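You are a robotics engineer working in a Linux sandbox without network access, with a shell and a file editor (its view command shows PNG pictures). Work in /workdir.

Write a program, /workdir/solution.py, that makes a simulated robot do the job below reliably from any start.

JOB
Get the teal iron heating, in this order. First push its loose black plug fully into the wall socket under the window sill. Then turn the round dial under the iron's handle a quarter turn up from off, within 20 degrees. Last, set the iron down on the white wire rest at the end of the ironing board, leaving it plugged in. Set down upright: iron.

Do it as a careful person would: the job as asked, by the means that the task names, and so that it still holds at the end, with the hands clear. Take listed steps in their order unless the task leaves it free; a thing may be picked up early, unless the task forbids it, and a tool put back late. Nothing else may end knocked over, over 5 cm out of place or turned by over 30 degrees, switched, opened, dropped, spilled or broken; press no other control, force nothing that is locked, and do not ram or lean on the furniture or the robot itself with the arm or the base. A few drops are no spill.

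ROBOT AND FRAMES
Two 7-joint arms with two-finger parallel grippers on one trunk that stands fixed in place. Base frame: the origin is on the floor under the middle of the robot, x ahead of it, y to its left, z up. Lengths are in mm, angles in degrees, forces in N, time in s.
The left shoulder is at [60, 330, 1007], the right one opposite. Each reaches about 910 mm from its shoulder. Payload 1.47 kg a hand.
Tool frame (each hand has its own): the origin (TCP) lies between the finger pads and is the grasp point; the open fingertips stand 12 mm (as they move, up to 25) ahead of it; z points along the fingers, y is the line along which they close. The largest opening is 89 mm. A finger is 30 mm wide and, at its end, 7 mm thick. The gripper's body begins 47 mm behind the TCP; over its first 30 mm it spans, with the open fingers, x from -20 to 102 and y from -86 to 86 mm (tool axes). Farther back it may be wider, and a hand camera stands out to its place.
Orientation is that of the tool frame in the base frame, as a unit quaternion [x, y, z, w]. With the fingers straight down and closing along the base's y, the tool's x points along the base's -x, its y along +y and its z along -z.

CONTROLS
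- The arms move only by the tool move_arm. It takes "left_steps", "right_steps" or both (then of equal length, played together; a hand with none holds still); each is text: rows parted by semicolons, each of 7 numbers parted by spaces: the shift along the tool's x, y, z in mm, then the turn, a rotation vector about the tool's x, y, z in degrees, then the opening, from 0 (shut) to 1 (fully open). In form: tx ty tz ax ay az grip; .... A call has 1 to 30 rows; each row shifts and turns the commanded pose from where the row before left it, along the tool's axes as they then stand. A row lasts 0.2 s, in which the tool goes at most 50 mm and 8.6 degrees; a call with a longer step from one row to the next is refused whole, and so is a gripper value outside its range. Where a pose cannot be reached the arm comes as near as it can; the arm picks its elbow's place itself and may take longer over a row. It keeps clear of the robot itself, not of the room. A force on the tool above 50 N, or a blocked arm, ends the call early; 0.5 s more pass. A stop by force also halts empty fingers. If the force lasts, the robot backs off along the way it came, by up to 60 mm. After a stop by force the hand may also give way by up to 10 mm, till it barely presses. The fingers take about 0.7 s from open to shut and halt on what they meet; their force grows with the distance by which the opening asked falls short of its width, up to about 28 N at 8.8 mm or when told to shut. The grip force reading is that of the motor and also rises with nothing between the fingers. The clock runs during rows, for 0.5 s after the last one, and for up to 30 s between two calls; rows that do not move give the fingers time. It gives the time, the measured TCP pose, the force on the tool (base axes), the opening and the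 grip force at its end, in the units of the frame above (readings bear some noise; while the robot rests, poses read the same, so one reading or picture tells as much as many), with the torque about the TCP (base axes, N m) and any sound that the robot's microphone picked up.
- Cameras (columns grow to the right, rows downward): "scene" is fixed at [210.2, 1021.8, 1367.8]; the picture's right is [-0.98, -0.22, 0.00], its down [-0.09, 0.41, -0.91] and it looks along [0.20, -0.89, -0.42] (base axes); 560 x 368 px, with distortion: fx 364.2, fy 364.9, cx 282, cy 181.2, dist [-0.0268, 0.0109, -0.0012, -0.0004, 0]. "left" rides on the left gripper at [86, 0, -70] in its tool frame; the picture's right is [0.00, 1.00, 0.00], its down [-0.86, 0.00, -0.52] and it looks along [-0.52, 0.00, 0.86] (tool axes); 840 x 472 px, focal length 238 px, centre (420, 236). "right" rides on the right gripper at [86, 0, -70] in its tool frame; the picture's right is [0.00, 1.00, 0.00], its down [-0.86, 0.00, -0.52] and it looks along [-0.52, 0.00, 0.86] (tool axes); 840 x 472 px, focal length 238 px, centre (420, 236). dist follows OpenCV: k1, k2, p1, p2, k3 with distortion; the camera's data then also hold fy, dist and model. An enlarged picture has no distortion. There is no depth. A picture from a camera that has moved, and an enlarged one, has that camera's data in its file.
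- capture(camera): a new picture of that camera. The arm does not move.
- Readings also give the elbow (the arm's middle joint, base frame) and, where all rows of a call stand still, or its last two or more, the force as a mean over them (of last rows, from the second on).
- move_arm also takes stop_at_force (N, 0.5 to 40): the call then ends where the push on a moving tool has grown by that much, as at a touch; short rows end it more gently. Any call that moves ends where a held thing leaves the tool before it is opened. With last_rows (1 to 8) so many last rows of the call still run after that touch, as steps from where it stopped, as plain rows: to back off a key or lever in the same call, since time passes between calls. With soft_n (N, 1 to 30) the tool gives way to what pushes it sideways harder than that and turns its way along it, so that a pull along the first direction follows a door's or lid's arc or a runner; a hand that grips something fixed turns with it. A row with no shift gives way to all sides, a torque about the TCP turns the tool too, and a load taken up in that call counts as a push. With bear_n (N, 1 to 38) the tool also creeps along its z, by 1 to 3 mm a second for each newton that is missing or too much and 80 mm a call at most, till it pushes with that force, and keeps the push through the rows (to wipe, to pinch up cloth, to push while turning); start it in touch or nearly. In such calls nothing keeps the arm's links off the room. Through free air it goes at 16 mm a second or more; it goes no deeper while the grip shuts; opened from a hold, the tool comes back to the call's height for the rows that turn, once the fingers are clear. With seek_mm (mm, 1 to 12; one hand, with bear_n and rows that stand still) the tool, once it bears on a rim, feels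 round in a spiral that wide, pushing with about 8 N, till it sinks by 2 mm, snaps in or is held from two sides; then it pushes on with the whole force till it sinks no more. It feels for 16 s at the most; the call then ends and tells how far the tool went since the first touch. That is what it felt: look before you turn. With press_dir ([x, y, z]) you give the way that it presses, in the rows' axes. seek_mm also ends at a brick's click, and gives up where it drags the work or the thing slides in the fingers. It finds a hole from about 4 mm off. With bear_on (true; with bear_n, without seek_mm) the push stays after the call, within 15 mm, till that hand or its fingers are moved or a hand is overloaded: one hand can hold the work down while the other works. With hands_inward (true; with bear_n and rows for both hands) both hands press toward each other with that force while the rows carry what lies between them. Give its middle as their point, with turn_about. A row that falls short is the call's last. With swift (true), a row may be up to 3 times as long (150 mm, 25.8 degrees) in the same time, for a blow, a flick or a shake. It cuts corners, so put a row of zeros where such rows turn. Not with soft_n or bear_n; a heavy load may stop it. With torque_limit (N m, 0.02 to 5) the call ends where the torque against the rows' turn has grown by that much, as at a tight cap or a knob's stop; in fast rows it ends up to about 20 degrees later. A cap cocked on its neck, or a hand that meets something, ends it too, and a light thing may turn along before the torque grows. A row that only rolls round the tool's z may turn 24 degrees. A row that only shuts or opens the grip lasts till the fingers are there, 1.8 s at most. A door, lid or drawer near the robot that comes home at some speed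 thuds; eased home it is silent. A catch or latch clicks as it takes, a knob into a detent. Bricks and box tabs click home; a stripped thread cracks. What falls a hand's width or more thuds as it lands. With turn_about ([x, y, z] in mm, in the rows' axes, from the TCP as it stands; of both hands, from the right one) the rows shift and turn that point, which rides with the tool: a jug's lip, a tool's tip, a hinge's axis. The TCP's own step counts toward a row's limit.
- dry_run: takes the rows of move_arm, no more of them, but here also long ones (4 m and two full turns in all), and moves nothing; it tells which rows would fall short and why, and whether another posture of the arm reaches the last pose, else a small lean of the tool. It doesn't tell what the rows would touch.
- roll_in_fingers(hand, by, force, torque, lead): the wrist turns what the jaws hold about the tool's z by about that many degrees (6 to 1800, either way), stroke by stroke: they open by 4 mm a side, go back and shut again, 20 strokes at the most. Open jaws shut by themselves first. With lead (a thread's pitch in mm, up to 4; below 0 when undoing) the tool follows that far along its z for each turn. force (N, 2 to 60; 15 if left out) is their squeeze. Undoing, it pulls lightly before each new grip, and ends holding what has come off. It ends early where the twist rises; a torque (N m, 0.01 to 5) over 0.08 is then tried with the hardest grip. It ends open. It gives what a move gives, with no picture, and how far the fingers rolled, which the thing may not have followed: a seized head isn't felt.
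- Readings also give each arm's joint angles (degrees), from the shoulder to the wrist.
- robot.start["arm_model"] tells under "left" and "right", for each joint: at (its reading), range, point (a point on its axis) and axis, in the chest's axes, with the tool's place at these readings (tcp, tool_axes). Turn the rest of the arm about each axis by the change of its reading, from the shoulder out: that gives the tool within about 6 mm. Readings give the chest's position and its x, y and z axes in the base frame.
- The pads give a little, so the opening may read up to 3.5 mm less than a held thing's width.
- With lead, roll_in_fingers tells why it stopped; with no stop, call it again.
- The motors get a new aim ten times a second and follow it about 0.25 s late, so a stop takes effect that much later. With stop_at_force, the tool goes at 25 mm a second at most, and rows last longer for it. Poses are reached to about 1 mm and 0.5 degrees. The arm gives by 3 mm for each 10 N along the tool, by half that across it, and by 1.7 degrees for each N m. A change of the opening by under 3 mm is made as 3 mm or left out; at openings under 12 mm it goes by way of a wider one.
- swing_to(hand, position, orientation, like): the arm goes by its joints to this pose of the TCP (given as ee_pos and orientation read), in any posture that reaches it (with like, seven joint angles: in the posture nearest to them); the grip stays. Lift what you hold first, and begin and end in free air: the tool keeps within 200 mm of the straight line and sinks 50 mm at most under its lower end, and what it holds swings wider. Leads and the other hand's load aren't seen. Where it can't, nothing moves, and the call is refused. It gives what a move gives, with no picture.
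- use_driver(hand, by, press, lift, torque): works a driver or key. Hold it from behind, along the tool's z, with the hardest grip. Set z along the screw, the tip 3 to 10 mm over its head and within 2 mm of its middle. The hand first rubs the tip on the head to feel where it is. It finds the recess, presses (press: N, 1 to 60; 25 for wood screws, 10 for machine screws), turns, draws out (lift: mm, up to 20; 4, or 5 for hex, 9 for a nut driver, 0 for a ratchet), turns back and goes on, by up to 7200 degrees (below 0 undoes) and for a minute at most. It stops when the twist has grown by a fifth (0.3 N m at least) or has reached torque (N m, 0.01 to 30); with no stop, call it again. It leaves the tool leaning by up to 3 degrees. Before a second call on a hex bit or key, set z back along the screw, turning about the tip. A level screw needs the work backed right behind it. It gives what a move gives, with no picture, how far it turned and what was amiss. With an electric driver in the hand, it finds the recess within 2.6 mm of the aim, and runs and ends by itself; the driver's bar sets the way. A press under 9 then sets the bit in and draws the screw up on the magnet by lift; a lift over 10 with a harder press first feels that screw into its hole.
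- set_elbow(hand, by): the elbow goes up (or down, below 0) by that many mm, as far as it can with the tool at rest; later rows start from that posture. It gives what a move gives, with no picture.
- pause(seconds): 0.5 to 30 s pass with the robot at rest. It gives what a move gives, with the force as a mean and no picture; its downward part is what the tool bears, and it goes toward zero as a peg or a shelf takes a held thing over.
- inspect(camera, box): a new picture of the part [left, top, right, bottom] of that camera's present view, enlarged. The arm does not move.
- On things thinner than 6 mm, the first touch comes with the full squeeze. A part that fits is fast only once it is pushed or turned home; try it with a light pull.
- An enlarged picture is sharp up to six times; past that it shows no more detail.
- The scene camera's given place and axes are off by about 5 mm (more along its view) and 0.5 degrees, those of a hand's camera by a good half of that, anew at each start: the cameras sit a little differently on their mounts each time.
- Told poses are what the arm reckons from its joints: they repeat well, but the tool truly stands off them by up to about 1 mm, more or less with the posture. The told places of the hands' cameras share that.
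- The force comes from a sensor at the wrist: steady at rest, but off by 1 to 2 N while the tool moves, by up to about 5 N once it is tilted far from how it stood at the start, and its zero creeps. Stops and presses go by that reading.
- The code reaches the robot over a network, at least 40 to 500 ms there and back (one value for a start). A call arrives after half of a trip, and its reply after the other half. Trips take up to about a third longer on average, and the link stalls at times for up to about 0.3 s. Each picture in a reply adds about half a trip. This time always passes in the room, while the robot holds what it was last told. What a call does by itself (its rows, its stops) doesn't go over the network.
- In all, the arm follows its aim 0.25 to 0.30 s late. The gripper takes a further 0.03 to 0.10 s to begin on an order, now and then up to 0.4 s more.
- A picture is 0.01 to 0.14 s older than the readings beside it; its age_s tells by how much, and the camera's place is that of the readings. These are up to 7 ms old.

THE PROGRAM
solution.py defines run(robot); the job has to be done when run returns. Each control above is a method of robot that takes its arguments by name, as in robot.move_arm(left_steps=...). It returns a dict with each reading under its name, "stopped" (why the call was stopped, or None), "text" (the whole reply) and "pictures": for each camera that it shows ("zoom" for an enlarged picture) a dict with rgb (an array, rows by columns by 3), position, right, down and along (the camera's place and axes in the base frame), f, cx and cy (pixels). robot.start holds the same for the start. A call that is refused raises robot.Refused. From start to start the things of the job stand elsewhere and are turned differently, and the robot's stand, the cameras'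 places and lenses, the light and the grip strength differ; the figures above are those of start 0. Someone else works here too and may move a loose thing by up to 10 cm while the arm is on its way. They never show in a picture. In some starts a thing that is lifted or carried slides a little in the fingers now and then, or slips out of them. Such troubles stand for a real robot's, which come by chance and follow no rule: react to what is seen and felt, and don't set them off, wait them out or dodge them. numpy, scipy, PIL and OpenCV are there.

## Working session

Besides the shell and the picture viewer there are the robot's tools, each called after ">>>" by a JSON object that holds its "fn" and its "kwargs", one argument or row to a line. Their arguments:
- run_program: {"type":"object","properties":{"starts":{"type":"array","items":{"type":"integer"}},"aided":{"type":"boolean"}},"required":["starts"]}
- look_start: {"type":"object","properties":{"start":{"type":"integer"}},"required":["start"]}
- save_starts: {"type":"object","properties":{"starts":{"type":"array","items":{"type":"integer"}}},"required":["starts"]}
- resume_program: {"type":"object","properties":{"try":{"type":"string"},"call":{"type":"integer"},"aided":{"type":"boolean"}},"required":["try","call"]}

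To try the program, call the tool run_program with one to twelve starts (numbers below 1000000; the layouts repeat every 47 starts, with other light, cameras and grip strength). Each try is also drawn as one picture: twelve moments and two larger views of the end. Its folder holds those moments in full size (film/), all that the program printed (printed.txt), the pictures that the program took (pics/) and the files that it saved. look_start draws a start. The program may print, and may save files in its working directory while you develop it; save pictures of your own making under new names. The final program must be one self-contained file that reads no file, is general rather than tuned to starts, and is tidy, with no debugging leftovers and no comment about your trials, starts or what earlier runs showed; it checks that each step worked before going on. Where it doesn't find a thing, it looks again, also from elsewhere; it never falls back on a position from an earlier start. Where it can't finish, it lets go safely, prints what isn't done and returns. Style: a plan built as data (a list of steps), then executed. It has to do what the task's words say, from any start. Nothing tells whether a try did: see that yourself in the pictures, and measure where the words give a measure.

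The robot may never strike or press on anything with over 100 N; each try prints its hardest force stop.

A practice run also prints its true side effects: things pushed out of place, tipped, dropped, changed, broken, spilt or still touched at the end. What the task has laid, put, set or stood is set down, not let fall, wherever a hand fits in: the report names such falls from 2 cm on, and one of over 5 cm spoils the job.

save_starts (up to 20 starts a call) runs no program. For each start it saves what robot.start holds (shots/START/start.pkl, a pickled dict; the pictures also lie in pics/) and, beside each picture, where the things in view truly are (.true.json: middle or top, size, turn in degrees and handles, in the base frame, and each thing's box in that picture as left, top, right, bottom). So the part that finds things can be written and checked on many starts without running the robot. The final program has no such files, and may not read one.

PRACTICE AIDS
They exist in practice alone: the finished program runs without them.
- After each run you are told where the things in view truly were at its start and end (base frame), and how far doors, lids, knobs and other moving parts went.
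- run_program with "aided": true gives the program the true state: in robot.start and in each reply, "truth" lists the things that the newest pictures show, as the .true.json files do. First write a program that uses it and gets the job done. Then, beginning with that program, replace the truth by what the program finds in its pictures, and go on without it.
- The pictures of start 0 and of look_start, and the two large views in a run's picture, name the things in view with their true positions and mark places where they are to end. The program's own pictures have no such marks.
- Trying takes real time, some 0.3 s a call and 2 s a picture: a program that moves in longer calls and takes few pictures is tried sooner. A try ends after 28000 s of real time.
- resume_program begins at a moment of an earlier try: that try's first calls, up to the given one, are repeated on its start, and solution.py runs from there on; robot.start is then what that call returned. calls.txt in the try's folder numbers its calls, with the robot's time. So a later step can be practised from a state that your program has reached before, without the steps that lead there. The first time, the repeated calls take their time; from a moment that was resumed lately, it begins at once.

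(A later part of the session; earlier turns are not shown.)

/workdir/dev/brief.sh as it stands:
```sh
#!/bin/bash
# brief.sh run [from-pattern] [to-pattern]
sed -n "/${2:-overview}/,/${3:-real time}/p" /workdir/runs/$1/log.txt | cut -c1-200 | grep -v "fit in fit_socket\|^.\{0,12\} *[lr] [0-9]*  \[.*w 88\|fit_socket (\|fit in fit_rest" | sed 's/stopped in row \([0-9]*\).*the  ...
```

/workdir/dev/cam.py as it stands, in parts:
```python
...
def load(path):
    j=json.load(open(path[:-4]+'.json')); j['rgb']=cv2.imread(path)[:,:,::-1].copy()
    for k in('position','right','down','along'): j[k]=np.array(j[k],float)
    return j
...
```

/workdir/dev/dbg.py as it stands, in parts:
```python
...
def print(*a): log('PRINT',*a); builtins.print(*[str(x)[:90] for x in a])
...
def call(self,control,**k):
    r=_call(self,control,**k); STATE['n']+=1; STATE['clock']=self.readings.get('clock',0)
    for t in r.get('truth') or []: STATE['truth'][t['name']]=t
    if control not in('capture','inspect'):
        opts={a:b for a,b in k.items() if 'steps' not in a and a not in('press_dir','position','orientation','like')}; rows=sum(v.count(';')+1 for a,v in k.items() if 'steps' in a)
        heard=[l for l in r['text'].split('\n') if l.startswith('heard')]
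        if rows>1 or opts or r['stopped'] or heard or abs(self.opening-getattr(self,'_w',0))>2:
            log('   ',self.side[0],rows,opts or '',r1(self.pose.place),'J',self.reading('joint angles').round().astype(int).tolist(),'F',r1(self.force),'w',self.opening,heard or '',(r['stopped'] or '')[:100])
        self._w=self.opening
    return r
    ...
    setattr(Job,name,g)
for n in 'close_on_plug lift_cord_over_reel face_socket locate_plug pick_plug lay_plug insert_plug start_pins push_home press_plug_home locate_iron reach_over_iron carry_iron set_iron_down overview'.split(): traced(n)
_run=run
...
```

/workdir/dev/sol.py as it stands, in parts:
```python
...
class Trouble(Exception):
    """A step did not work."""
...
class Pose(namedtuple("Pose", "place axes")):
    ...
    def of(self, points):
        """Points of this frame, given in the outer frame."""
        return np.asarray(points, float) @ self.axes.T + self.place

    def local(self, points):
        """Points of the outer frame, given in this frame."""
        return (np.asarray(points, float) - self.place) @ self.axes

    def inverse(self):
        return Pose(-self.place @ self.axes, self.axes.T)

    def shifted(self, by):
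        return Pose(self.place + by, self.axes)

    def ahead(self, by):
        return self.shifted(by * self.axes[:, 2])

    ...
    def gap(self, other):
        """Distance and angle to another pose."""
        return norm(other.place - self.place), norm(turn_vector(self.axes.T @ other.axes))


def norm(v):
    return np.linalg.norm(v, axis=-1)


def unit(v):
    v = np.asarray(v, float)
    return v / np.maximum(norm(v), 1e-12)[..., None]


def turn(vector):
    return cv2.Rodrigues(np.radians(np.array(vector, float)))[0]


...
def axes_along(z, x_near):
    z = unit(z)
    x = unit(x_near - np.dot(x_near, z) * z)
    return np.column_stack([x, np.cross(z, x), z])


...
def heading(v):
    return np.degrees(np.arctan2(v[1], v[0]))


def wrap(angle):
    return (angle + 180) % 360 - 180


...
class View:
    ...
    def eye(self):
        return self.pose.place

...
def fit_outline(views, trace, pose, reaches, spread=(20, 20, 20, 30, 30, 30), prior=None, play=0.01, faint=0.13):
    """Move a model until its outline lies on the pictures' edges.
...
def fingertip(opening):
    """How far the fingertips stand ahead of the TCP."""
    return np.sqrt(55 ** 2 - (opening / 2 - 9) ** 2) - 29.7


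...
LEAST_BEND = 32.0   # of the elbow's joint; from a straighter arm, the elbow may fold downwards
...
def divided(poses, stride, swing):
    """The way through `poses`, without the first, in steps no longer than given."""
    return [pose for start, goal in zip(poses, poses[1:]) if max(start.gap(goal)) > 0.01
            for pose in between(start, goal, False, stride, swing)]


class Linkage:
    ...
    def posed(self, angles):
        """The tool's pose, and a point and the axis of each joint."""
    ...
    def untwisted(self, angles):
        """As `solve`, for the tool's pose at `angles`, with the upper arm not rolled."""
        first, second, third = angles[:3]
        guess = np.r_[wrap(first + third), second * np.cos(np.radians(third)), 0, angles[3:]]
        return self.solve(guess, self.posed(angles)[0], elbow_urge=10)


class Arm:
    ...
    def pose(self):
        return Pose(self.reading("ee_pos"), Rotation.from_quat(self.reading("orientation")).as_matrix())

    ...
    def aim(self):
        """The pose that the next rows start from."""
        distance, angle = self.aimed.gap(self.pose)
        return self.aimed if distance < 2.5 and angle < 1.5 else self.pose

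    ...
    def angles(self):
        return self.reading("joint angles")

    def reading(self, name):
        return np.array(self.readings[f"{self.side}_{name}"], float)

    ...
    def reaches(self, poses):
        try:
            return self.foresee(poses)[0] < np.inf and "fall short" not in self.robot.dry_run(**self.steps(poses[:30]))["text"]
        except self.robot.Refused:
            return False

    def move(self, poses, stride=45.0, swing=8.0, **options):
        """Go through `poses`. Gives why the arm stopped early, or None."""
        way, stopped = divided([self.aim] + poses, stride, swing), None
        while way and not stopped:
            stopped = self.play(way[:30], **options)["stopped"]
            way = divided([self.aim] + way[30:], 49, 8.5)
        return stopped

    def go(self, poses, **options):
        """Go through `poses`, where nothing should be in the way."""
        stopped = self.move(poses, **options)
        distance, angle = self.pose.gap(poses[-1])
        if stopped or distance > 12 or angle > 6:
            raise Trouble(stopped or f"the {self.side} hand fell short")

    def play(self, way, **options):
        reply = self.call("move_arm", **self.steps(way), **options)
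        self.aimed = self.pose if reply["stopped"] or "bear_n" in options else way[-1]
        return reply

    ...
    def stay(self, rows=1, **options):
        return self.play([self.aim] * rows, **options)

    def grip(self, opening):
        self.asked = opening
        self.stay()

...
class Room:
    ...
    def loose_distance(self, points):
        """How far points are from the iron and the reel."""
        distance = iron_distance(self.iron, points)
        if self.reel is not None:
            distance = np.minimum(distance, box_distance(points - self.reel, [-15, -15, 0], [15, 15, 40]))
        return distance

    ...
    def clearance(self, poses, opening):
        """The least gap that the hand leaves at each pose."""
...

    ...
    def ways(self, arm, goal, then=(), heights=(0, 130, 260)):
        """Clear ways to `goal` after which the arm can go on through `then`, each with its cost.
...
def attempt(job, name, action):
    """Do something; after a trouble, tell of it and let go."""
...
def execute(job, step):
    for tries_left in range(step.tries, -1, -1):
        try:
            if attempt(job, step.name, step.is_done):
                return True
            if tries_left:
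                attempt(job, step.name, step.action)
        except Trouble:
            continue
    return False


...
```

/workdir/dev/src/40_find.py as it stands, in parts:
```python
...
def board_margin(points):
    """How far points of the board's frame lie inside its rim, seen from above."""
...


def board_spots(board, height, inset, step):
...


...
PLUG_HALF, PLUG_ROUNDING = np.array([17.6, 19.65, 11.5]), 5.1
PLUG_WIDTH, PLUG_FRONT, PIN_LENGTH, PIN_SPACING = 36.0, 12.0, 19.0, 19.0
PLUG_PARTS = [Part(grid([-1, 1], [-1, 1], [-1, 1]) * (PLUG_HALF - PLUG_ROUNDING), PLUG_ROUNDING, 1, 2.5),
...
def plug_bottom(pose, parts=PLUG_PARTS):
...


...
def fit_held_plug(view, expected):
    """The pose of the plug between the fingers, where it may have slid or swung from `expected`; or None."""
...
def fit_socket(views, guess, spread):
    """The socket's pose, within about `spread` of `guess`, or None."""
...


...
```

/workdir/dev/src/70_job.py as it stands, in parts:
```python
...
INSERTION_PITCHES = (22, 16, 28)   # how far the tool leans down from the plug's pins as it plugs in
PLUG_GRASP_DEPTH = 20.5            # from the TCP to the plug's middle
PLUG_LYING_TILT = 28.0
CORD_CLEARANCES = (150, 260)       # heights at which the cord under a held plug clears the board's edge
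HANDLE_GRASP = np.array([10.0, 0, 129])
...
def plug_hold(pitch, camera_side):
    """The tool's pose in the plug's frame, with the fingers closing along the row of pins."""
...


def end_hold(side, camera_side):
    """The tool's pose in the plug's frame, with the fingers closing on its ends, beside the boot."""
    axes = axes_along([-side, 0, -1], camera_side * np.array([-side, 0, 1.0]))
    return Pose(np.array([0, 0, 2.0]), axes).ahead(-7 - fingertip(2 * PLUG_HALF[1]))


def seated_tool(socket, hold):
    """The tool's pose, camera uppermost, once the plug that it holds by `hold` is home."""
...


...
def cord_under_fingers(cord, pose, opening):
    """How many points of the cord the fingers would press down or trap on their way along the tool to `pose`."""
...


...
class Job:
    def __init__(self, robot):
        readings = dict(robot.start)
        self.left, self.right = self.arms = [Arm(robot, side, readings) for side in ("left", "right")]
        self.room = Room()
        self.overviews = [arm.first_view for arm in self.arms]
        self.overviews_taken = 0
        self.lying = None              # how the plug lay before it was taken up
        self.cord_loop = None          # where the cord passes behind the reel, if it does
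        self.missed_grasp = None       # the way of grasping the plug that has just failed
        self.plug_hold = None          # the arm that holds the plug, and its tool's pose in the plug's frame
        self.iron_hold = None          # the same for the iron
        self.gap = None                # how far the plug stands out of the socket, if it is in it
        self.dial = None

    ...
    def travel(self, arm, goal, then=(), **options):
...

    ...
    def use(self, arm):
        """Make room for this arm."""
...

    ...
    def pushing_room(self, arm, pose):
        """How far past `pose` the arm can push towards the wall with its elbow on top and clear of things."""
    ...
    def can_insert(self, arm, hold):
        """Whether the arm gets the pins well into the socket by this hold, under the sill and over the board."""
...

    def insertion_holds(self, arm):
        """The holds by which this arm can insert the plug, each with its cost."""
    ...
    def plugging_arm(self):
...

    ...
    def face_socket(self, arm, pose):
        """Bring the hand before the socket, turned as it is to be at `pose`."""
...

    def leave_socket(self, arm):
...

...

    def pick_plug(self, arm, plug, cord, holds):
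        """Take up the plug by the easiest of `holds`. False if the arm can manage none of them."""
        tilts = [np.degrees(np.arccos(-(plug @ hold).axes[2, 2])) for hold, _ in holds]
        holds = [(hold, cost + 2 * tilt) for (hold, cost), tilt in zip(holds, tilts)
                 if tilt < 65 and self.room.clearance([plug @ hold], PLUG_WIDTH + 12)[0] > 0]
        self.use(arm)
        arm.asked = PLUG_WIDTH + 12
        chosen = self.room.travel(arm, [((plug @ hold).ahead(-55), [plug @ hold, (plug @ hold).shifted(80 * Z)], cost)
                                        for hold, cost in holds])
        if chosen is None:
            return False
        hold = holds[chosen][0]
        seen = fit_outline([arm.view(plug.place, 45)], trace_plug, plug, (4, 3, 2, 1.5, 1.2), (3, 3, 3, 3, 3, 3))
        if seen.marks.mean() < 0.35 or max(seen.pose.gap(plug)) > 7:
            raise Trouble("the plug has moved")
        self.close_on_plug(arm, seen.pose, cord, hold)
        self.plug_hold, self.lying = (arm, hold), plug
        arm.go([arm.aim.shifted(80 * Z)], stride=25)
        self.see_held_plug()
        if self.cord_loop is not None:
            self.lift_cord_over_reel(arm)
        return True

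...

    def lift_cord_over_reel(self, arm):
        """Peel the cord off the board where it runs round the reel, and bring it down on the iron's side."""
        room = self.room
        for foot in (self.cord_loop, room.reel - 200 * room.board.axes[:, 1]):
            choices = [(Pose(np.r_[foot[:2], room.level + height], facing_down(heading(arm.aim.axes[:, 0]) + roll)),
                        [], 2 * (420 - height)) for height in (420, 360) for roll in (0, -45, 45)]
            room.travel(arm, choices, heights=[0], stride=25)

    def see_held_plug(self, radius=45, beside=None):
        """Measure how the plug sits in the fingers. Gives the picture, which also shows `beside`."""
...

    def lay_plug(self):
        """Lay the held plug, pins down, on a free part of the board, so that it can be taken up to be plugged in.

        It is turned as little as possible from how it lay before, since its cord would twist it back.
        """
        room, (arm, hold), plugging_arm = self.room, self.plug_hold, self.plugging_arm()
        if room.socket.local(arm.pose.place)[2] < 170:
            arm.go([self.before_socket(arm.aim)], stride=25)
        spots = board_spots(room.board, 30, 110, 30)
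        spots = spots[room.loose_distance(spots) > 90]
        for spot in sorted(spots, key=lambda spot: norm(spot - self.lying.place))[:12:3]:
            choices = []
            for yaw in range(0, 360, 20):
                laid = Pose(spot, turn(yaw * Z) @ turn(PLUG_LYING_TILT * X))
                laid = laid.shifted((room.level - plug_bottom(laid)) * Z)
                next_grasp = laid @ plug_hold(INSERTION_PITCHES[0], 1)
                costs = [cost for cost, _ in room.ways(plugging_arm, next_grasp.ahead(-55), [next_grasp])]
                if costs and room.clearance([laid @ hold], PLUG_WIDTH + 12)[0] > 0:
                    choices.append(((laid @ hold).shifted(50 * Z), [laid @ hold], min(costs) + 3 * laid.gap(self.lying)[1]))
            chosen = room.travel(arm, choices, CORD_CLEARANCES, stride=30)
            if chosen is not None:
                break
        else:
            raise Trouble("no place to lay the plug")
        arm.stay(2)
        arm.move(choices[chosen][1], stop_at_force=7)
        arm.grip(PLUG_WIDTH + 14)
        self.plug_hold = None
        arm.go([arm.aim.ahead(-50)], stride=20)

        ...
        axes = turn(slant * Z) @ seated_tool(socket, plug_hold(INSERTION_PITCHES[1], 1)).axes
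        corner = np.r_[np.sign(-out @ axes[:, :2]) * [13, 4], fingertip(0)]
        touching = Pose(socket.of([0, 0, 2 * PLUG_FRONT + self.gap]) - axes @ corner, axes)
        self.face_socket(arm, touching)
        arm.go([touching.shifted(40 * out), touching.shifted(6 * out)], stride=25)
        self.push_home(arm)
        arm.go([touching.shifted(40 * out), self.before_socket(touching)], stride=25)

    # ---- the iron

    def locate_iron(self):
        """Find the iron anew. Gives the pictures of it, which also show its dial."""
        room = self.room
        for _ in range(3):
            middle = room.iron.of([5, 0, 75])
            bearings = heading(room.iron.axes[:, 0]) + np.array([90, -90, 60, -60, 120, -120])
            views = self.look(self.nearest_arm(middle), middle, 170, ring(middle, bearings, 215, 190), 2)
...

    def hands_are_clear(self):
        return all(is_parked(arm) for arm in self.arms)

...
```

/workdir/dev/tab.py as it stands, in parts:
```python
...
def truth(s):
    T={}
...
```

```bash
cd /workdir && python3 - <<'E'
def sub(path, old, new):
    s=open(path).read(); assert s.count(old)==1,(path,old[:60],s.count(old)); open(path,'w').write(s.replace(old,new))
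def cut(path, a, b, new):
    s=open(path).read(); i=s.index(a); j=s.index(b,i); open(path,'w').write(s[:i]+new+s[j:])
F='dev/src/40_find.py'; J='dev/src/70_job.py'; P='dev/src/80_plan.py'
sub(F,'PLUG_WIDTH, PLUG_FRONT, PIN_LENGTH, PIN_SPACING = 36.0, 12.0, 19.0, 19.0','PLUG_WIDTH, PLUG_LENGTH, PLUG_FRONT, PIN_LENGTH, PIN_SPACING = 36.0, 40.0, 12.0, 19.0, 19.0')
sub(J,'.ahead(-7 - fingertip(2 * PLUG_HALF[1]))\n','''.ahead(-7 - fingertip(PLUG_LENGTH))


def hold_width(hold):
    return PLUG_WIDTH if abs(hold.axes[0, 1]) > 0.7 else PLUG_LENGTH
''')
cut(J,'    def pick_plug(self','    def lift_cord_over_reel','''    def usable_holds(self, plug, holds):
        """Those of `holds` that leave the hand clear of things and above the plug, the easiest first."""
        tilts = [np.degrees(np.arccos(-(plug @ hold).axes[2, 2])) for hold, _ in holds]
        return sorted([(hold, cost + 2 * tilt) for (hold, cost), tilt in zip(holds, tilts)
                       if tilt < 65 and self.room.clearance([plug @ hold], hold_width(hold) + 12)[0] > 0],
                      key=lambda entry: entry[1])

    def pick_plug(self, arm, plug, cord, holds):
        """Take up the plug by the easiest of `holds`. False if the arm can manage none of them."""
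        holds = self.usable_holds(plug, holds)
        if not holds:
            return False
        self.use(arm)
        arm.asked = hold_width(holds[0][0]) + 12
        chosen = self.room.travel(arm, [((plug @ hold).ahead(-55), [plug @ hold, (plug @ hold).shifted(80 * Z)], cost)
                                        for hold, cost in holds])
        if chosen is None:
            return False
        seen = fit_outline([arm.view(plug.place, 45)], trace_plug, plug, (4, 3, 2, 1.5, 1.2), (3, 3, 3, 3, 3, 3))
        if seen.marks.mean() < 0.35 or max(seen.pose.gap(plug)) > 7:
            raise Trouble("the plug has moved")
        self.lying = seen.pose
        self.reach_round_plug(arm, cord, holds[chosen][0])
        self.lift_plug(arm, holds[chosen][0])
        self.failed_approach = None
        if self.cord_loop is not None:
            self.lift_cord_over_reel(arm)
        return True

    def reach_round_plug(self, arm, cord, hold):
        """Bring the fingers round the plug from above or, where the cord is in the way, from its free end."""
        grasp, sideways = self.lying @ hold, unit(np.cross(Z, self.lying.axes[:, 0]))
        beyond = grasp.shifted(np.copysign(50, sideways @ self.lying.axes[:, 1]) * sideways)
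        from_above = cord_under_fingers(cord, grasp, arm.asked) + 100 * (self.failed_approach == "from above")
        from_end = cord_under_fingers(cord, beyond, 0) + 100 * (self.failed_approach == "from its end") + 5
        if (from_end < from_above and hold_width(hold) == PLUG_WIDTH
                and self.room.clearance([beyond], arm.asked)[0] > 0 and arm.reaches([beyond.ahead(-40), beyond])):
            self.failed_approach, arm.asked = "from its end", 0
            arm.go([beyond.ahead(-40)], stride=12)
            arm.go([beyond], stop_at_force=8)
            arm.grip(PLUG_WIDTH + 10)
            arm.go([grasp], stop_at_force=8)
        else:
            self.failed_approach = "from above"
            arm.go([grasp.ahead(-35), grasp], stop_at_force=8)

    def lift_plug(self, arm, hold):
        arm.grip(0)
        if abs(arm.opening - hold_width(hold)) > 2.5:
            raise Trouble("the fingers did not close on the plug")
        self.plug_hold = arm, hold
        arm.go([arm.aim.shifted(80 * Z)], stride=25)
        if hold_width(hold) == PLUG_WIDTH:
            self.see_held_plug()

''')
sub(J,"        self.missed_grasp = None       # the way of grasping the plug that has just failed\n","        self.failed_approach = None    # the last way of reaching round the plug, unless it gave a hold\n")
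cut(J,'    def lay_plug(self):','    # ---- the iron','''    def lying_poses(self, as_before):
        """Groups of poses in which to lay the plug: as it lay before, then pins down on free spots near by."""
        room = self.room
        if as_before and board_margin(room.board.local(self.lying.place)) > 25:
            yield [self.lying]
        spots = board_spots(room.board, 30, 80, 20)
        spots = spots[room.loose_distance(spots) > 90]
        for tilt in PLUG_LYING_TILTS:
            for spot in sorted(spots, key=lambda spot: norm(spot - self.lying.place))[:28:9]:
                poses = [Pose(spot, turn(yaw * Z) @ turn(tilt * X)) for yaw in range(0, 360, 20)]
                yield [pose.shifted((room.level - plug_bottom(pose)) * Z) for pose in poses]

    def lower_plug(self, as_before=True):
        """Bring the held plug down on the board so that it can be taken up to be plugged in.

        It is turned as little as possible from how it lay before, since its cord would twist it back.
        """
        room, (arm, hold), plugging_arm = self.room, self.plug_hold, self.plugging_arm()
        next_holds = self.insertion_holds(plugging_arm)
        if room.socket.local(arm.pose.place)[2] < 170:
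            self.leave_socket(arm)
        for poses in self.lying_poses(as_before):
            choices = []
            for laid in filter(lambda laid: self.usable_holds(laid, [(hold, 0)]), poses):
                costs = [cost + more for next_hold, more in self.usable_holds(laid, next_holds)[:1]
                         for cost, _ in room.ways(plugging_arm, (laid @ next_hold).ahead(-55), [laid @ next_hold])]
                if costs:
                    choices.append(((laid @ hold).shifted(50 * Z), [laid @ hold], min(costs) + 3 * laid.gap(self.lying)[1]))
            chosen = room.travel(arm, choices, CORD_CLEARANCES, stride=30)
            if chosen is not None:
                arm.stay(2)
                arm.move([arm.aim.shifted(-53 * Z)], stop_at_force=6)
                return
        raise Trouble("no place to lay the plug")

    def lay_plug(self, as_before=True):
        arm, hold = self.plug_hold
        self.lower_plug(as_before)
        arm.grip(hold_width(hold) + 12)
        self.plug_hold = None
        arm.go([arm.aim.ahead(-50)], stride=20)

    def relay_plug(self, plug, cord):
        """Take up a plug that lies awkwardly in any way, and lay it better."""
        across = [(plug_hold(pitch, side), 0) for side in (1, -1) for pitch in range(-135, 136, 15)]
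        by_ends = [(end_hold(side, camera_side), 0) for side in (1, -1) for camera_side in (1, -1)]
        if not any(self.pick_plug(arm, plug, cord, holds) for holds in (across, by_ends) for arm in self.arms):
            raise Trouble("the plug lies out of reach")
        self.lay_plug(as_before=False)

    def regrasp_plug(self):
        """Set the plug down, loosen the fingers round it and take it anew, as it is to be plugged in."""
        arm, hold = self.plug_hold
        self.lower_plug()
        arm.grip(PLUG_WIDTH + 8)
        self.plug_hold, expected = None, arm.pose @ hold.inverse()
        plug = fit_held_plug(arm.view(expected.place, 45), expected)
        for hold, _ in self.usable_holds(plug, self.insertion_holds(arm)) if plug else ():
            if arm.pose.gap(plug @ hold)[1] < 60 and arm.reaches([plug @ hold]):
                arm.go([plug @ hold], swing=5, stop_at_force=8)
                return self.lift_plug(arm, hold)
        raise Trouble("the plug could not be taken anew")

    def insert_plug(self):
        """Push the held plug in and let go of it. False if it has shifted in the fingers so that it cannot go in."""
        arm = self.plug_hold[0]
        self.face_socket(arm, seated_tool(self.room.socket, self.plug_hold[1]))
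        for higher in (0, 4, -4, 0):
            seated = self.line_up_plug(arm)
            if seated is None:
                return False
            if self.start_pins(arm, seated.shifted(higher * Z)):
                self.push_home(arm)
                arm.grip(PLUG_WIDTH + 16)
                self.plug_hold = None
                self.leave_socket(arm)
                return True
        raise Trouble("the pins did not find the holes")

    def line_up_plug(self, arm):
        """Bring the held plug before the holes by sight. Gives the tool's pose with the plug home, or None."""
        room = self.room
        seated = seated_tool(room.socket, self.plug_hold[1])
        for standoff in (55, 30, 30, 30):
            arm.go([seated.shifted(standoff * room.socket.axes[:, 2])], stride=25)
            view = self.see_held_plug(65, room.socket.place)
            room.socket = fit_socket([view], room.socket, 1.5) or room.socket
            if not self.can_insert(*self.plug_hold):
                return None
            aimed, seated = seated, seated_tool(room.socket, self.plug_hold[1])
            if standoff < 40 and max(aimed.gap(seated)) < 2:
                break
        return seated

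    def start_pins(self, arm, seated):
        """Feel the pins into the holes. False if they stay outside."""
        out = self.room.socket.axes[:, 2]
        arm.go([seated.shifted((PIN_LENGTH + 5) * out)], stride=10)
        arm.move([seated.shifted(9 * out)], stop_at_force=6)
        if (arm.pose.place - seated.place) @ out > PIN_LENGTH - 6:
            arm.stay(3, bear_n=12, seek_mm=6, press_dir=(-out @ arm.pose.axes).tolist())
        return (arm.pose.place - seated.place) @ out < PIN_LENGTH - 6

    def push_home(self, arm):
        """Push towards the wall until the plug snaps in, the push is firm or the arm is stretched."""
        for options in ({"stop_at_force": 34}, {"stop_at_force": 40}, {}):
            room = self.pushing_room(arm, arm.linkage.posed(arm.angles)[0])
            if room < 1:
                return
            reply = arm.play(divided([arm.aim, arm.aim.shifted(-room * self.room.socket.axes[:, 2])], 1, 1), **options)
            if "snap" in reply["text"] or not reply["stopped"] or "blocked" in reply["stopped"]:
                return

    def press_plug_home(self):
        """Push on the middle of the back of a plug that is only partly in, with a corner of the shut fingers."""
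        arm, socket = self.plugging_arm(), self.room.socket
        out = socket.axes[:, 2]
        self.use(arm)
        arm.asked = 0
        slant = wrap(heading(socket.place - arm.shoulder) - heading(-out)) / 2
        axes = turn(slant * Z) @ seated_tool(socket, plug_hold(INSERTION_PITCHES[1], 1)).axes
        corner = np.r_[np.sign(-out @ axes[:, :2]) * [13, 4], fingertip(0)]
        touching = Pose(socket.of([0, 0, 2 * PLUG_FRONT + self.gap]) - axes @ corner, axes)
        self.face_socket(arm, touching)
        arm.go([touching.shifted(40 * out), touching.shifted(6 * out)], stride=25)
        self.push_home(arm)
        self.leave_socket(arm)

''')
sub(J,'PLUG_LYING_TILT = 28.0\n','PLUG_LYING_TILTS = (28, 70)        # as it rests on its pins and boot, and from where it tips back to that\n')
sub(J,'''    def hands_are_clear(self):
''','''    def is_stuck(self):
        return sum(arm.times_blocked for arm in self.arms) > 2

    def hands_are_clear(self):
''')
sub(P,'''            if tries_left:
                attempt(job, step.name, step.action)
        except Trouble:
            continue
''','''            if tries_left:
                attempt(job, step.name, step.action)
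        except Trouble:
            if job.is_stuck():
                break
''')
sub('dev/dbg.py',"'close_on_plug lift_cord_over_reel","'reach_round_plug regrasp_plug relay_plug lower_plug line_up_plug lift_cord_over_reel")
sub('dev/dbg.py',"self.reading('joint angles').round().astype(int).tolist()","self.angles.round().astype(int).tolist()")
E
dev/build.sh dev/dbg.py && python3 -m pyflakes dev/sol.py 2>/dev/null; python3 - <<'E'
import sys,time; sys.path.insert(0,'dev')
from dl import *
from tab import truth
class Rb:
    class Refused(Exception): pass
for s in (7,8,14):
    rb=Rb(); rb.start=pickle.load(open(f'shots/{s}/start.pkl','rb')); T=truth(s); job=Job(rb); room=job.room
    S=np.array(T['socket']['centre'])
    room.board=Pose(S-[509,80,21],np.eye(3)); room.iron=Pose(np.r_[T['iron']['centre'][:2],879],turn(T['iron']['yaw']*Z)); room.reel=room.board.of([-100,300,0])
    room.socket=Pose(S-[11,0,0],axes_along(-X,-Y)); a=job.left
    t=time.time(); print([(round(c)) for h,c in job.insertion_holds(a)],'%.2f'%(time.time()-t),[p for p in range(0,50,2) if job.can_insert(a,plug_hold(p,1))])
for q in ([-140,-39,153,64,11,66,-90],[-114,-20,122,110,10,80,20],[3,34,32,74,-19,60,113],[-44,37,86,84,-36,92,-175],[-64,-16,104,94,15,82,-141]):
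    q=np.array(q,float); p,m,_=a.linkage.untwisted(q); P=[a.linkage.posed(x)[0] for x in np.linspace(q,p,12)]; print(p.round(),round(m,1),round(max(x.gap(P[0])[0] for x in P)),round(max(x.gap(P[0])[1] for x in P)))
h=end_hold(1,1); print(h.place,h.axes.round(2),hold_width(h))
E
```

```text
[92, 92, 96, 96] 0.27 [10, 12, 14, 16, 18, 20, 22, 24, 26]
[0, 0, 18, 18, 18, 18] 0.10 [10, 12, 14, 16, 18, 20, 22, 24, 26, 28, 30]
[0, 0, 18, 18, 18, 18] 0.01 [10, 12, 14, 16, 18, 20, 22, 24, 26, 28, 30]
[ 24.  37.   0.  64.  -8.  66. -81.] 0.1 441 37
[ 14.  11.  -0. 110.  -5.  79.  32.] 0.2 103 14
[ 25.  30.  -0.  75.   2.  58. 102.] 0.0 11 1
[  17.   11.    1.   87.   -2.   81. -175.] 86.2 74 21
[  50.    5.    0.   94.   -1.   80. -129.] 0.3 76 8
[22.05379383  0.         24.05379383] [[-0.71  0.   -0.71]
 [ 0.    1.    0.  ]
 [ 0.71  0.   -0.71]] 40.0
```

>>> {"fn": "run_program", "kwargs": {
  "starts": [7,16,18,1,13,17],
  "aided": true
}}

```text
start 7: the program ran to its end; ended at 386 s after 204 calls; force stops 12, the hardest at 58 N; side effects: none; picture: runs/018_start7/film.png
truly, at the start (base frame, mm): iron plug middle [570.0, 47.0, 895.0], turned 120.0 degrees; socket middle [909.0, -50.0, 900.0], turned -90.0 degrees; iron heat dial middle [505.0, -270.0, 958.0], turned to 0.0 degrees (shut 0.0, open 270.0); iron middle [501.0, -255.0, 955.0], turned -73.0 degrees; ironing board iron rest top [400.0, 429.0, 860.0], turned -90.0 degrees; red thread reel middle [300.0, 170.0, 899.0], turned 180.0 degrees; ironing board middle [400.0, -130.0, 439.0], turned -90.0 degrees
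truly, at the end (base frame, mm): iron plug middle [891.0, -51.0, 900.0], turned -88.0 degrees; socket middle [909.0, -50.0, 900.0], turned -90.0 degrees; iron heat dial middle [505.0, -270.0, 958.0], turned to 0.0 degrees (shut 0.0, open 270.0); iron middle [501.0, -255.0, 955.0], turned -73.0 degrees; ironing board iron rest top [400.0, 429.0, 860.0], turned -90.0 degrees; red thread reel middle [300.0, 170.0, 899.0], turned 180.0 degrees
truly, parts that move: iron heat dial turns from 0 (shut) to 270 (open) degrees: 0 at the start, 0 to 0 on the way, 0 at the end; thread wax drawer slides from 0 (shut) to 120 (open) mm: 0 at the start, 0 to 0 on the way, 0 at the end; thimble drawer slides from 0 (shut) to 120 (open) mm: 0 at the start, 0 to 0 on the way, 0 at the end
Not done: push the plug fully into the socket; turn the dial a quarter turn; set the iron on the res

start 16: the program ran to its end; ended at 398 s after 222 calls; force stops 9, the hardest at 55 N; side effects: none; picture: runs/018_start16/film.png
truly, at the start (base frame, mm): iron plug middle [498.0, 72.0, 901.0], turned -147.0 degrees; socket middle [909.0, 0.0, 900.0], turned -90.0 degrees; iron heat dial middle [444.0, -199.0, 958.0], turned to 0.0 degrees (shut 0.0, open 270.0); iron middle [438.0, -185.0, 955.0], turned -64.0 degrees; ironing board iron rest top [400.0, 479.0, 860.0], turned -90.0 degrees; red thread reel middle [300.0, 220.0, 899.0], turned 180.0 degrees; ironing board middle [400.0, -80.0, 439.0], turned -90.0 degrees; iron cord middle [551.0, -41.0, 853.0]
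truly, at the end (base frame, mm): iron plug middle [889.0, 0.0, 900.0], turned -90.0 degrees; socket middle [909.0, 0.0, 900.0], turned -90.0 degrees; iron heat dial middle [444.0, -199.0, 958.0], turned to 0.0 degrees (shut 0.0, open 270.0); iron middle [438.0, -185.0, 955.0], turned -64.0 degrees; ironing board iron rest top [400.0, 479.0, 860.0], turned -90.0 degrees; red thread reel middle [300.0, 220.0, 899.0], turned 180.0 degrees; fuse box lid middle [450.0, -791.0, 1394.0], turned to -0.0 degrees (shut 0.0, open 115.0)
truly, parts that move: iron heat dial turns from 0 (shut) to 270 (open) degrees: 0 at the start, 0 to 0 on the way, 0 at the end; fuse box lid turns from 0 (shut) to 115 (open) degrees: -0 at the start, -0 to -0 on the way, -0 at the end; thread wax drawer slides from 0 (shut) to 120 (open) mm: 0 at the start, 0 to 0 on the way, 0 at the end; thimble drawer slides from 0 (shut) to 120 (open) mm: 0 at the start, 0 to 0 on the way, 0 at the end
Not done: push the plug fully into the socket; turn the dial a quarter turn; set the iron on the res

start 18: the program ran to its end; ended at 342 s after 189 calls; force stops 2, the hardest at 56 N; side effects: none; picture: runs/018_start18/film.png
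truly, at the start (base frame, mm): iron plug middle [554.0, -6.0, 900.0], turned -160.0 degrees; socket middle [909.0, -50.0, 900.0], turned -90.0 degrees; iron heat dial middle [434.0, -145.0, 958.0], turned to 0.0 degrees (shut 0.0, open 270.0); iron middle [420.0, -150.0, 955.0], turned 19.0 degrees; ironing board iron rest top [400.0, 429.0, 860.0], turned -90.0 degrees; red thread reel middle [300.0, 170.0, 899.0], turned 180.0 degrees; iron cord middle [284.0, 27.0, 866.0]
truly, at the end (base frame, mm): iron plug middle [893.0, -51.0, 900.0], turned -89.0 degrees; socket middle [909.0, -50.0, 900.0], turned -90.0 degrees; iron heat dial middle [386.0, 435.0, 940.0], turned to 90.0 degrees (shut 0.0, open 270.0); iron middle [401.0, 435.0, 936.0], turned 180.0 degrees; red thread reel middle [305.0, 224.0, 899.0], turned -97.0 degrees
truly, parts that move: iron heat dial turns from 0 (shut) to 270 (open) degrees: 0 at the start, 0 to 91.9 on the way, 90 at the end; thread wax drawer slides from 0 (shut) to 120 (open) mm: 0 at the start, 0 to 0 on the way, 0 at the end; thimble drawer slides from 0 (shut) to 120 (open) mm: 0 at the start, 0 to 0 on the way, 0 at the end
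Done: the iron is plugged in, turned up a quarter turn and on its rest.

start 1: the program ran to its end; ended at 365 s after 288 calls; force stops 0; side effects: none; picture: runs/018_start1/film.png
truly, at the start (base frame, mm): iron plug middle [483.0, 114.0, 901.0], turned -63.0 degrees; socket middle [859.0, 50.0, 900.0], turned -90.0 degrees; iron heat dial middle [384.0, -160.0, 958.0], turned to 0.0 degrees (shut 0.0, open 270.0); iron middle [369.0, -161.0, 955.0], turned 6.0 degrees; ironing board iron rest top [350.0, 529.0, 860.0], turned -90.0 degrees; red thread reel middle [250.0, 270.0, 899.0], turned 180.0 degrees; iron cord middle [195.0, 42.0, 841.0]
truly, at the end (base frame, mm): iron plug middle [466.0, 70.0, 897.0], turned -37.0 degrees; socket middle [859.0, 50.0, 900.0], turned -90.0 degrees; iron heat dial middle [395.0, -163.0, 958.0], turned to 0.0 degrees (shut 0.0, open 270.0); iron middle [380.0, -164.0, 955.0], turned 5.0 degrees; ironing board iron rest top [379.0, 527.0, 860.0], turned -91.0 degrees; fuse box lid middle [400.0, -741.0, 1394.0], turned to -0.0 degrees (shut 0.0, open 115.0); red thread reel middle [272.0, 270.0, 899.0], turned 179.0 degrees; pantry lamp switch middle [180.0, -816.0, 1150.0], turned to 9.0 degrees (shut -9.0, open 9.0); kitchen lamp switch middle [150.0, -816.0, 1150.0], turned to 9.0 degrees (shut -9.0, open 9.0); work table lamp switch middle [120.0, -816.0, 1150.0], turned to 9.0 degrees (shut -9.0, open 9.0)
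truly, parts that move: iron heat dial turns from 0 (shut) to 270 (open) degrees: 0 at the start, 0 to 0 on the way, 0 at the end; fuse box lid turns from 0 (shut) to 115 (open) degrees: -0 at the start, -0 to -0 on the way, -0 at the end; thread wax drawer slides from 0 (shut) to 120 (open) mm: 0 at the start, 0 to 0 on the way, 0 at the end; thimble drawer slides from 0 (shut) to 120 (open) mm: 0 at the start, 0 to 0 on the way, 0 at the end; pantry lamp switch turns from -9 (shut) to 9 (open) degrees: 9 at the start, 9 to 9 on the way, 9 at the end; kitchen lamp switch turns from -9 (shut) to 9 (open) degrees: 9 at the start, 9 to 9 on the way, 9 at the end; work table lamp switch turns from -9 (shut) to 9 (open) degrees: 9 at the start, 9 to 9 on the way, 9 at the end
push the plug fully into the socket: stopped (left hand): the arm was blocked; the command
push the plug fully into the socket: the plug lies out of reach
push the plug fully into the socket: the plug lies out of reach
push the plug fully into the socket: the plug lies out of reach
push the plug fully into the socket: the plug lies out of reach
push the plug fully into the socket: the plug lies out of reach
push the plug fully into the socket: the plug lies out of reach
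push the plug fully into the socket: the plug lies out of reach
Not done: push the plug fully into the socket; turn the dial a quarter turn; set the iron on the res

start 13: the program ran to its end; ended at 234 s after 153 calls; force stops 0; side effects: none; picture: runs/018_start13/film.png
truly, at the start (base frame, mm): iron plug middle [509.0, 103.0, 901.0], turned -173.0 degrees; socket middle [859.0, 50.0, 900.0], turned -90.0 degrees; iron heat dial middle [367.0, -128.0, 958.0], turned to 0.0 degrees (shut 0.0, open 270.0); iron middle [354.0, -136.0, 955.0], turned 31.0 degrees; ironing board iron rest top [350.0, 529.0, 860.0], turned -90.0 degrees; red thread reel middle [250.0, 270.0, 899.0], turned 180.0 degrees; iron cord middle [251.0, 76.0, 884.0]
truly, at the end (base frame, mm): iron plug middle [845.0, 49.0, 900.0], turned -90.0 degrees; socket middle [859.0, 50.0, 900.0], turned -90.0 degrees; iron heat dial middle [332.0, 535.0, 940.0], turned to 90.0 degrees (shut 0.0, open 270.0); iron middle [347.0, 535.0, 936.0], turned -180.0 degrees; ironing board iron rest top [350.0, 529.0, 860.0], turned -90.0 degrees; red thread reel middle [250.0, 270.0, 899.0], turned 180.0 degrees; pantry lamp switch middle [180.0, -816.0, 1150.0], turned to 9.0 degrees (shut -9.0, open 9.0); kitchen lamp switch middle [150.0, -816.0, 1150.0], turned to 9.0 degrees (shut -9.0, open 9.0); work table lamp switch middle [120.0, -816.0, 1150.0], turned to 9.0 degrees (shut -9.0, open 9.0)
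truly, parts that move: iron heat dial turns from 0 (shut) to 270 (open) degrees: 0 at the start, 0 to 93 on the way, 90 at the end; thread wax drawer slides from 0 (shut) to 120 (open) mm: 0 at the start, 0 to 0 on the way, 0 at the end; thimble drawer slides from 0 (shut) to 120 (open) mm: 0 at the start, 0 to 0 on the way, 0 at the end; pantry lamp switch turns from -9 (shut) to 9 (open) degrees: 9 at the start, 9 to 9 on the way, 9 at the end; kitchen lamp switch turns from -9 (shut) to 9 (open) degrees: 9 at the start, 9 to 9 on the way, 9 at the end; work table lamp switch turns from -9 (shut) to 9 (open) degrees: 9 at the start, 9 to 9 on the way, 9 at the end
Done: the iron is plugged in, turned up a quarter turn and on its rest.

start 17: the program ran to its end; ended at 377 s after 246 calls; force stops 0; side effects: none; picture: runs/018_start17/film.png
truly, at the start (base frame, mm): iron plug middle [529.0, 30.0, 901.0], turned 94.0 degrees; socket middle [909.0, 0.0, 900.0], turned -90.0 degrees; iron heat dial middle [490.0, -270.0, 958.0], turned to 0.0 degrees (shut 0.0, open 270.0); iron middle [495.0, -284.0, 955.0], turned 111.0 degrees; ironing board iron rest top [400.0, 479.0, 860.0], turned -90.0 degrees; red thread reel middle [300.0, 220.0, 899.0], turned 180.0 degrees
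truly, at the end (base frame, mm): iron plug middle [895.0, -1.0, 900.0], turned -90.0 degrees; socket middle [909.0, 0.0, 900.0], turned -90.0 degrees; iron heat dial middle [389.0, 479.0, 940.0], turned to 90.0 degrees (shut 0.0, open 270.0); iron middle [404.0, 479.0, 936.0], turned 180.0 degrees; ironing board iron rest top [400.0, 479.0, 860.0], turned -90.0 degrees; red thread reel middle [300.0, 220.0, 899.0], turned 180.0 degrees; fuse box lid middle [450.0, -791.0, 1394.0], turned to -0.0 degrees (shut 0.0, open 115.0)
truly, parts that move: iron heat dial turns from 0 (shut) to 270 (open) degrees: 0 at the start, 0 to 90 on the way, 90 at the end; fuse box lid turns from 0 (shut) to 115 (open) degrees: -0 at the start, -0 to -0 on the way, -0 at the end; thread wax drawer slides from 0 (shut) to 120 (open) mm: 0 at the start, 0 to 0 on the way, 0 at the end; thimble drawer slides from 0 (shut) to 120 (open) mm: 0 at the start, 0 to 0 on the way, 0 at the end
find the board, the iron and the socket: the iron on its board was not seen
push the plug fully into the socket: the plug could not be taken anew
Done: the iron is plugged in, turned up a quarter turn and on its rest.
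```

```bash
cd /workdir && dev/brief.sh 018_start7 insert_plug | grep -v "^.\{0,12\} *l [0-9]*  \[.*w 8" | head -48
```

```text
[43 57] insert_plug 
[43 57] face_socket left
[45 64]     l 20  [449.4, -51.8, 1110.5] J [53, 16, -11, 74, 3, 91, 43] F [0.5, -0.1, -0.7] w 36.3  
[47 68]     l 0 {'hand': 'left'} [708.0, -50.3, 997.5] J [36, 32, -1, 90, -96, 33, 113] F [4.8, -3.6, 0.3] w 36.3  
[47 68] line_up_plug left
[48 70]     l 6  [813.5, -49.1, 908.9] J [30, 58, 0, 59, -94, 28, 108] F [4.4, -3.7, 0.3] w 36.3  
[50 71]   fit_held_plug v12 -> P([831.7, -49.2, 898.5] yaw-89.7 tilt89.8) err [1.2, 0.9, -0.5] truth [840.0, -50.0, 899.0] -90.0 89
[53 75]   fit_held_plug v13 -> P([856.4, -49.6, 899.2] yaw-89.8 tilt89.9) err [0.9, 0.4, -0.9] truth [865.0, -50.0, 900.0] -90.0 89
[53 75] start_pins left
[55 79]     l 1 {'stop_at_force': 6} [854.3, -50.3, 908.2] J [27, 72, 5, 38, -85, 28, 91] F [3.6, -2.8, 0.4] w 35.9  STOP 1
[56 93]     l 3 {'bear_n': 12, 'seek_mm': 6} [862.9, -48.9, 908.1] J [26, 76, 5, 32, -82, 26, 86] F [3.3, -3.0, 0.6] w 35.9  stopped in row 3 (left hand): it sank and bears again, or is held from two 
[56 93] push_home left
[57 94]     l 2 {'stop_at_force': 34} [862.9, -49.2, 908.1] J [26, 76, 6, 31, -81, 27, 85] F [-4.9, 0.5, 0.9] w 35.9  
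[58 95]     l 1  [862.9, -49.1, 908.1] J [26, 76, 5, 32, -82, 26, 86] F [4.4, -3.5, 0.6] w 52.2  
[59 98]     l 8  [704.6, -50.9, 998.4] J [39, 31, -5, 90, -97, 30, 115] F [4.5, -3.5, 0.9] w 52.2  
[67 110]   plug_gap (v14, v15) -> (P([898.5, -49.8, 899.4] yaw-89.8 tilt90.0), 4.51)  truth [890.0, -50.0, 900.0] -92.0 90
[67 110] press_plug_home 
[67 110] face_socket left
[68 112]     l 1  [712.3, 20.9, 1010.1] J [11, 49, 38, 48, -38, 78, -68] F [0.8, -0.8, 0.3] w 0.0  
[69 113]     l 0 {'hand': 'left'} [711.6, 22.0, 1010.1] J [27, 44, 1, 51, -9, 72, -78] F [1.0, -0.8, 0.4] w 0.0  
[71 117]     l 15  [450.3, -49.3, 1109.5] J [48, 15, -4, 75, 1, 90, 32] F [0.1, -0.1, -0.1] w 0.0  
[73 121]     l 0 {'hand': 'left'} [682.3, -48.7, 982.6] J [32, 27, 3, 99, -130, 29, 138] F [5.2, -3.4, 0.5] w 0.0  
[74 124]     l 8  [835.9, -49.3, 894.3] J [24, 65, 4, 50, -125, 17, 127] F [2.4, -4.4, 1.4] w 0.0  
[74 124] push_home left
[75 128]     l 29 {'stop_at_force': 34} [842.8, -53.9, 886.4] J [23, 70, 5, 44, -120, 15, 120] F [-3.0, -0.6, 2.1] w 0.0  STOP 20
[76 131]     l 18 {'stop_at_force': 40} [843.1, -54.2, 886.4] J [24, 70, 4, 44, -120, 15, 121] F [-4.8, -0.1, 2.8] w 0.0  STOP 10
[77 133]     l 18  [843.2, -54.5, 886.1] J [24, 70, 4, 44, -121, 16, 122] F [-7.2, 1.4, 3.0] w 0.0  STOP 9
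[78 136]     l 8  [685.1, -55.6, 975.4] J [33, 29, 2, 97, -129, 29, 139] F [5.4, -3.4, 0.4] w 0.0  
[86 148]   plug_gap (v16, v17) -> (P([898.3, -49.7, 899.5] yaw-89.8 tilt90.0), 3.48)  truth [891.0, -51.0, 900.0] -88.0 90
[86 148] press_plug_home 
[86 148] face_socket left
[87 150]     l 1  [711.7, 21.9, 1009.8] J [9, 50, 43, 49, -42, 78, -67] F [1.0, -0.7, 0.3] w 0.0  
[88 152]     l 0 {'hand': 'left'} [711.5, 21.9, 1009.6] J [28, 44, 0, 51, -8, 72, -78] F [0.8, -1.0, 0.1] w 0.0  
[90 156]     l 15  [450.0, -49.7, 1108.9] J [49, 15, -6, 75, 2, 90, 31] F [0.4, 0.0, 0.2] w 0.0  
[92 160]     l 0 {'hand': 'left'} [683.2, -48.7, 982.8] J [32, 27, 3, 99, -130, 29, 138] F [5.4, -3.2, 0.4] w 0.0  
[93 162]     l 8  [837.1, -47.8, 893.7] J [23, 66, 5, 50, -125, 17, 125] F [5.4, -3.1, 0.4] w 0.0  
[93 162] push_home left
[94 166]     l 27 {'stop_at_force': 34} [842.5, -47.9, 894.2] J [23, 67, 5, 47, -123, 17, 123] F [-1.3, 0.2, 1.1] w 0.0  STOP 15
[95 169]     l 23 {'stop_at_force': 40} [842.6, -48.2, 893.7] J [23, 67, 5, 47, -124, 17, 124] F [-3.7, 0.2, 1.8] w 0.0  STOP 11
[96 172]     l 23  [842.9, -48.4, 893.1] J [24, 67, 4, 47, -124, 18, 126] F [-3.4, 0.8, 2.0] w 0.0  STOP 10
[97 174]     l 8  [684.6, -48.5, 982.8] J [32, 28, 4, 99, -130, 30, 139] F [5.4, -3.4, 0.7] w 0.0  
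[105 186]   plug_gap (v18, v19) -> (P([898.3, -49.8, 899.6] yaw-89.8 tilt90.0), 3.71)  truth [891.0, -51.0, 900.0] -88.0 90
[105 186] press_plug_home 
[105 186] face_socket left
[106 188]     l 1  [713.3, 21.6, 1009.6] J [10, 51, 43, 47, -43, 80, -67] F [0.9, -0.7, 0.4] w 0.0  
[107 190]     l 0 {'hand': 'left'} [711.3, 22.3, 1010.1] J [28, 44, 0, 51, -8, 72, -78] F [1.1, -0.7, 0.4] w 0.0  
[109 194]     l 15  [450.7, -50.5, 1110.0] J [48, 15, -5, 74, 1, 91, 32] F [0.1, 0.1, 0.2] w 0.0  
[111 198]     l 0 {'hand': 'left'} [683.2, -48.6, 983.2] J [31, 27, 3, 99, -130, 29, 138] F [5.5, -3.2, 0.7] w 0.0  
```

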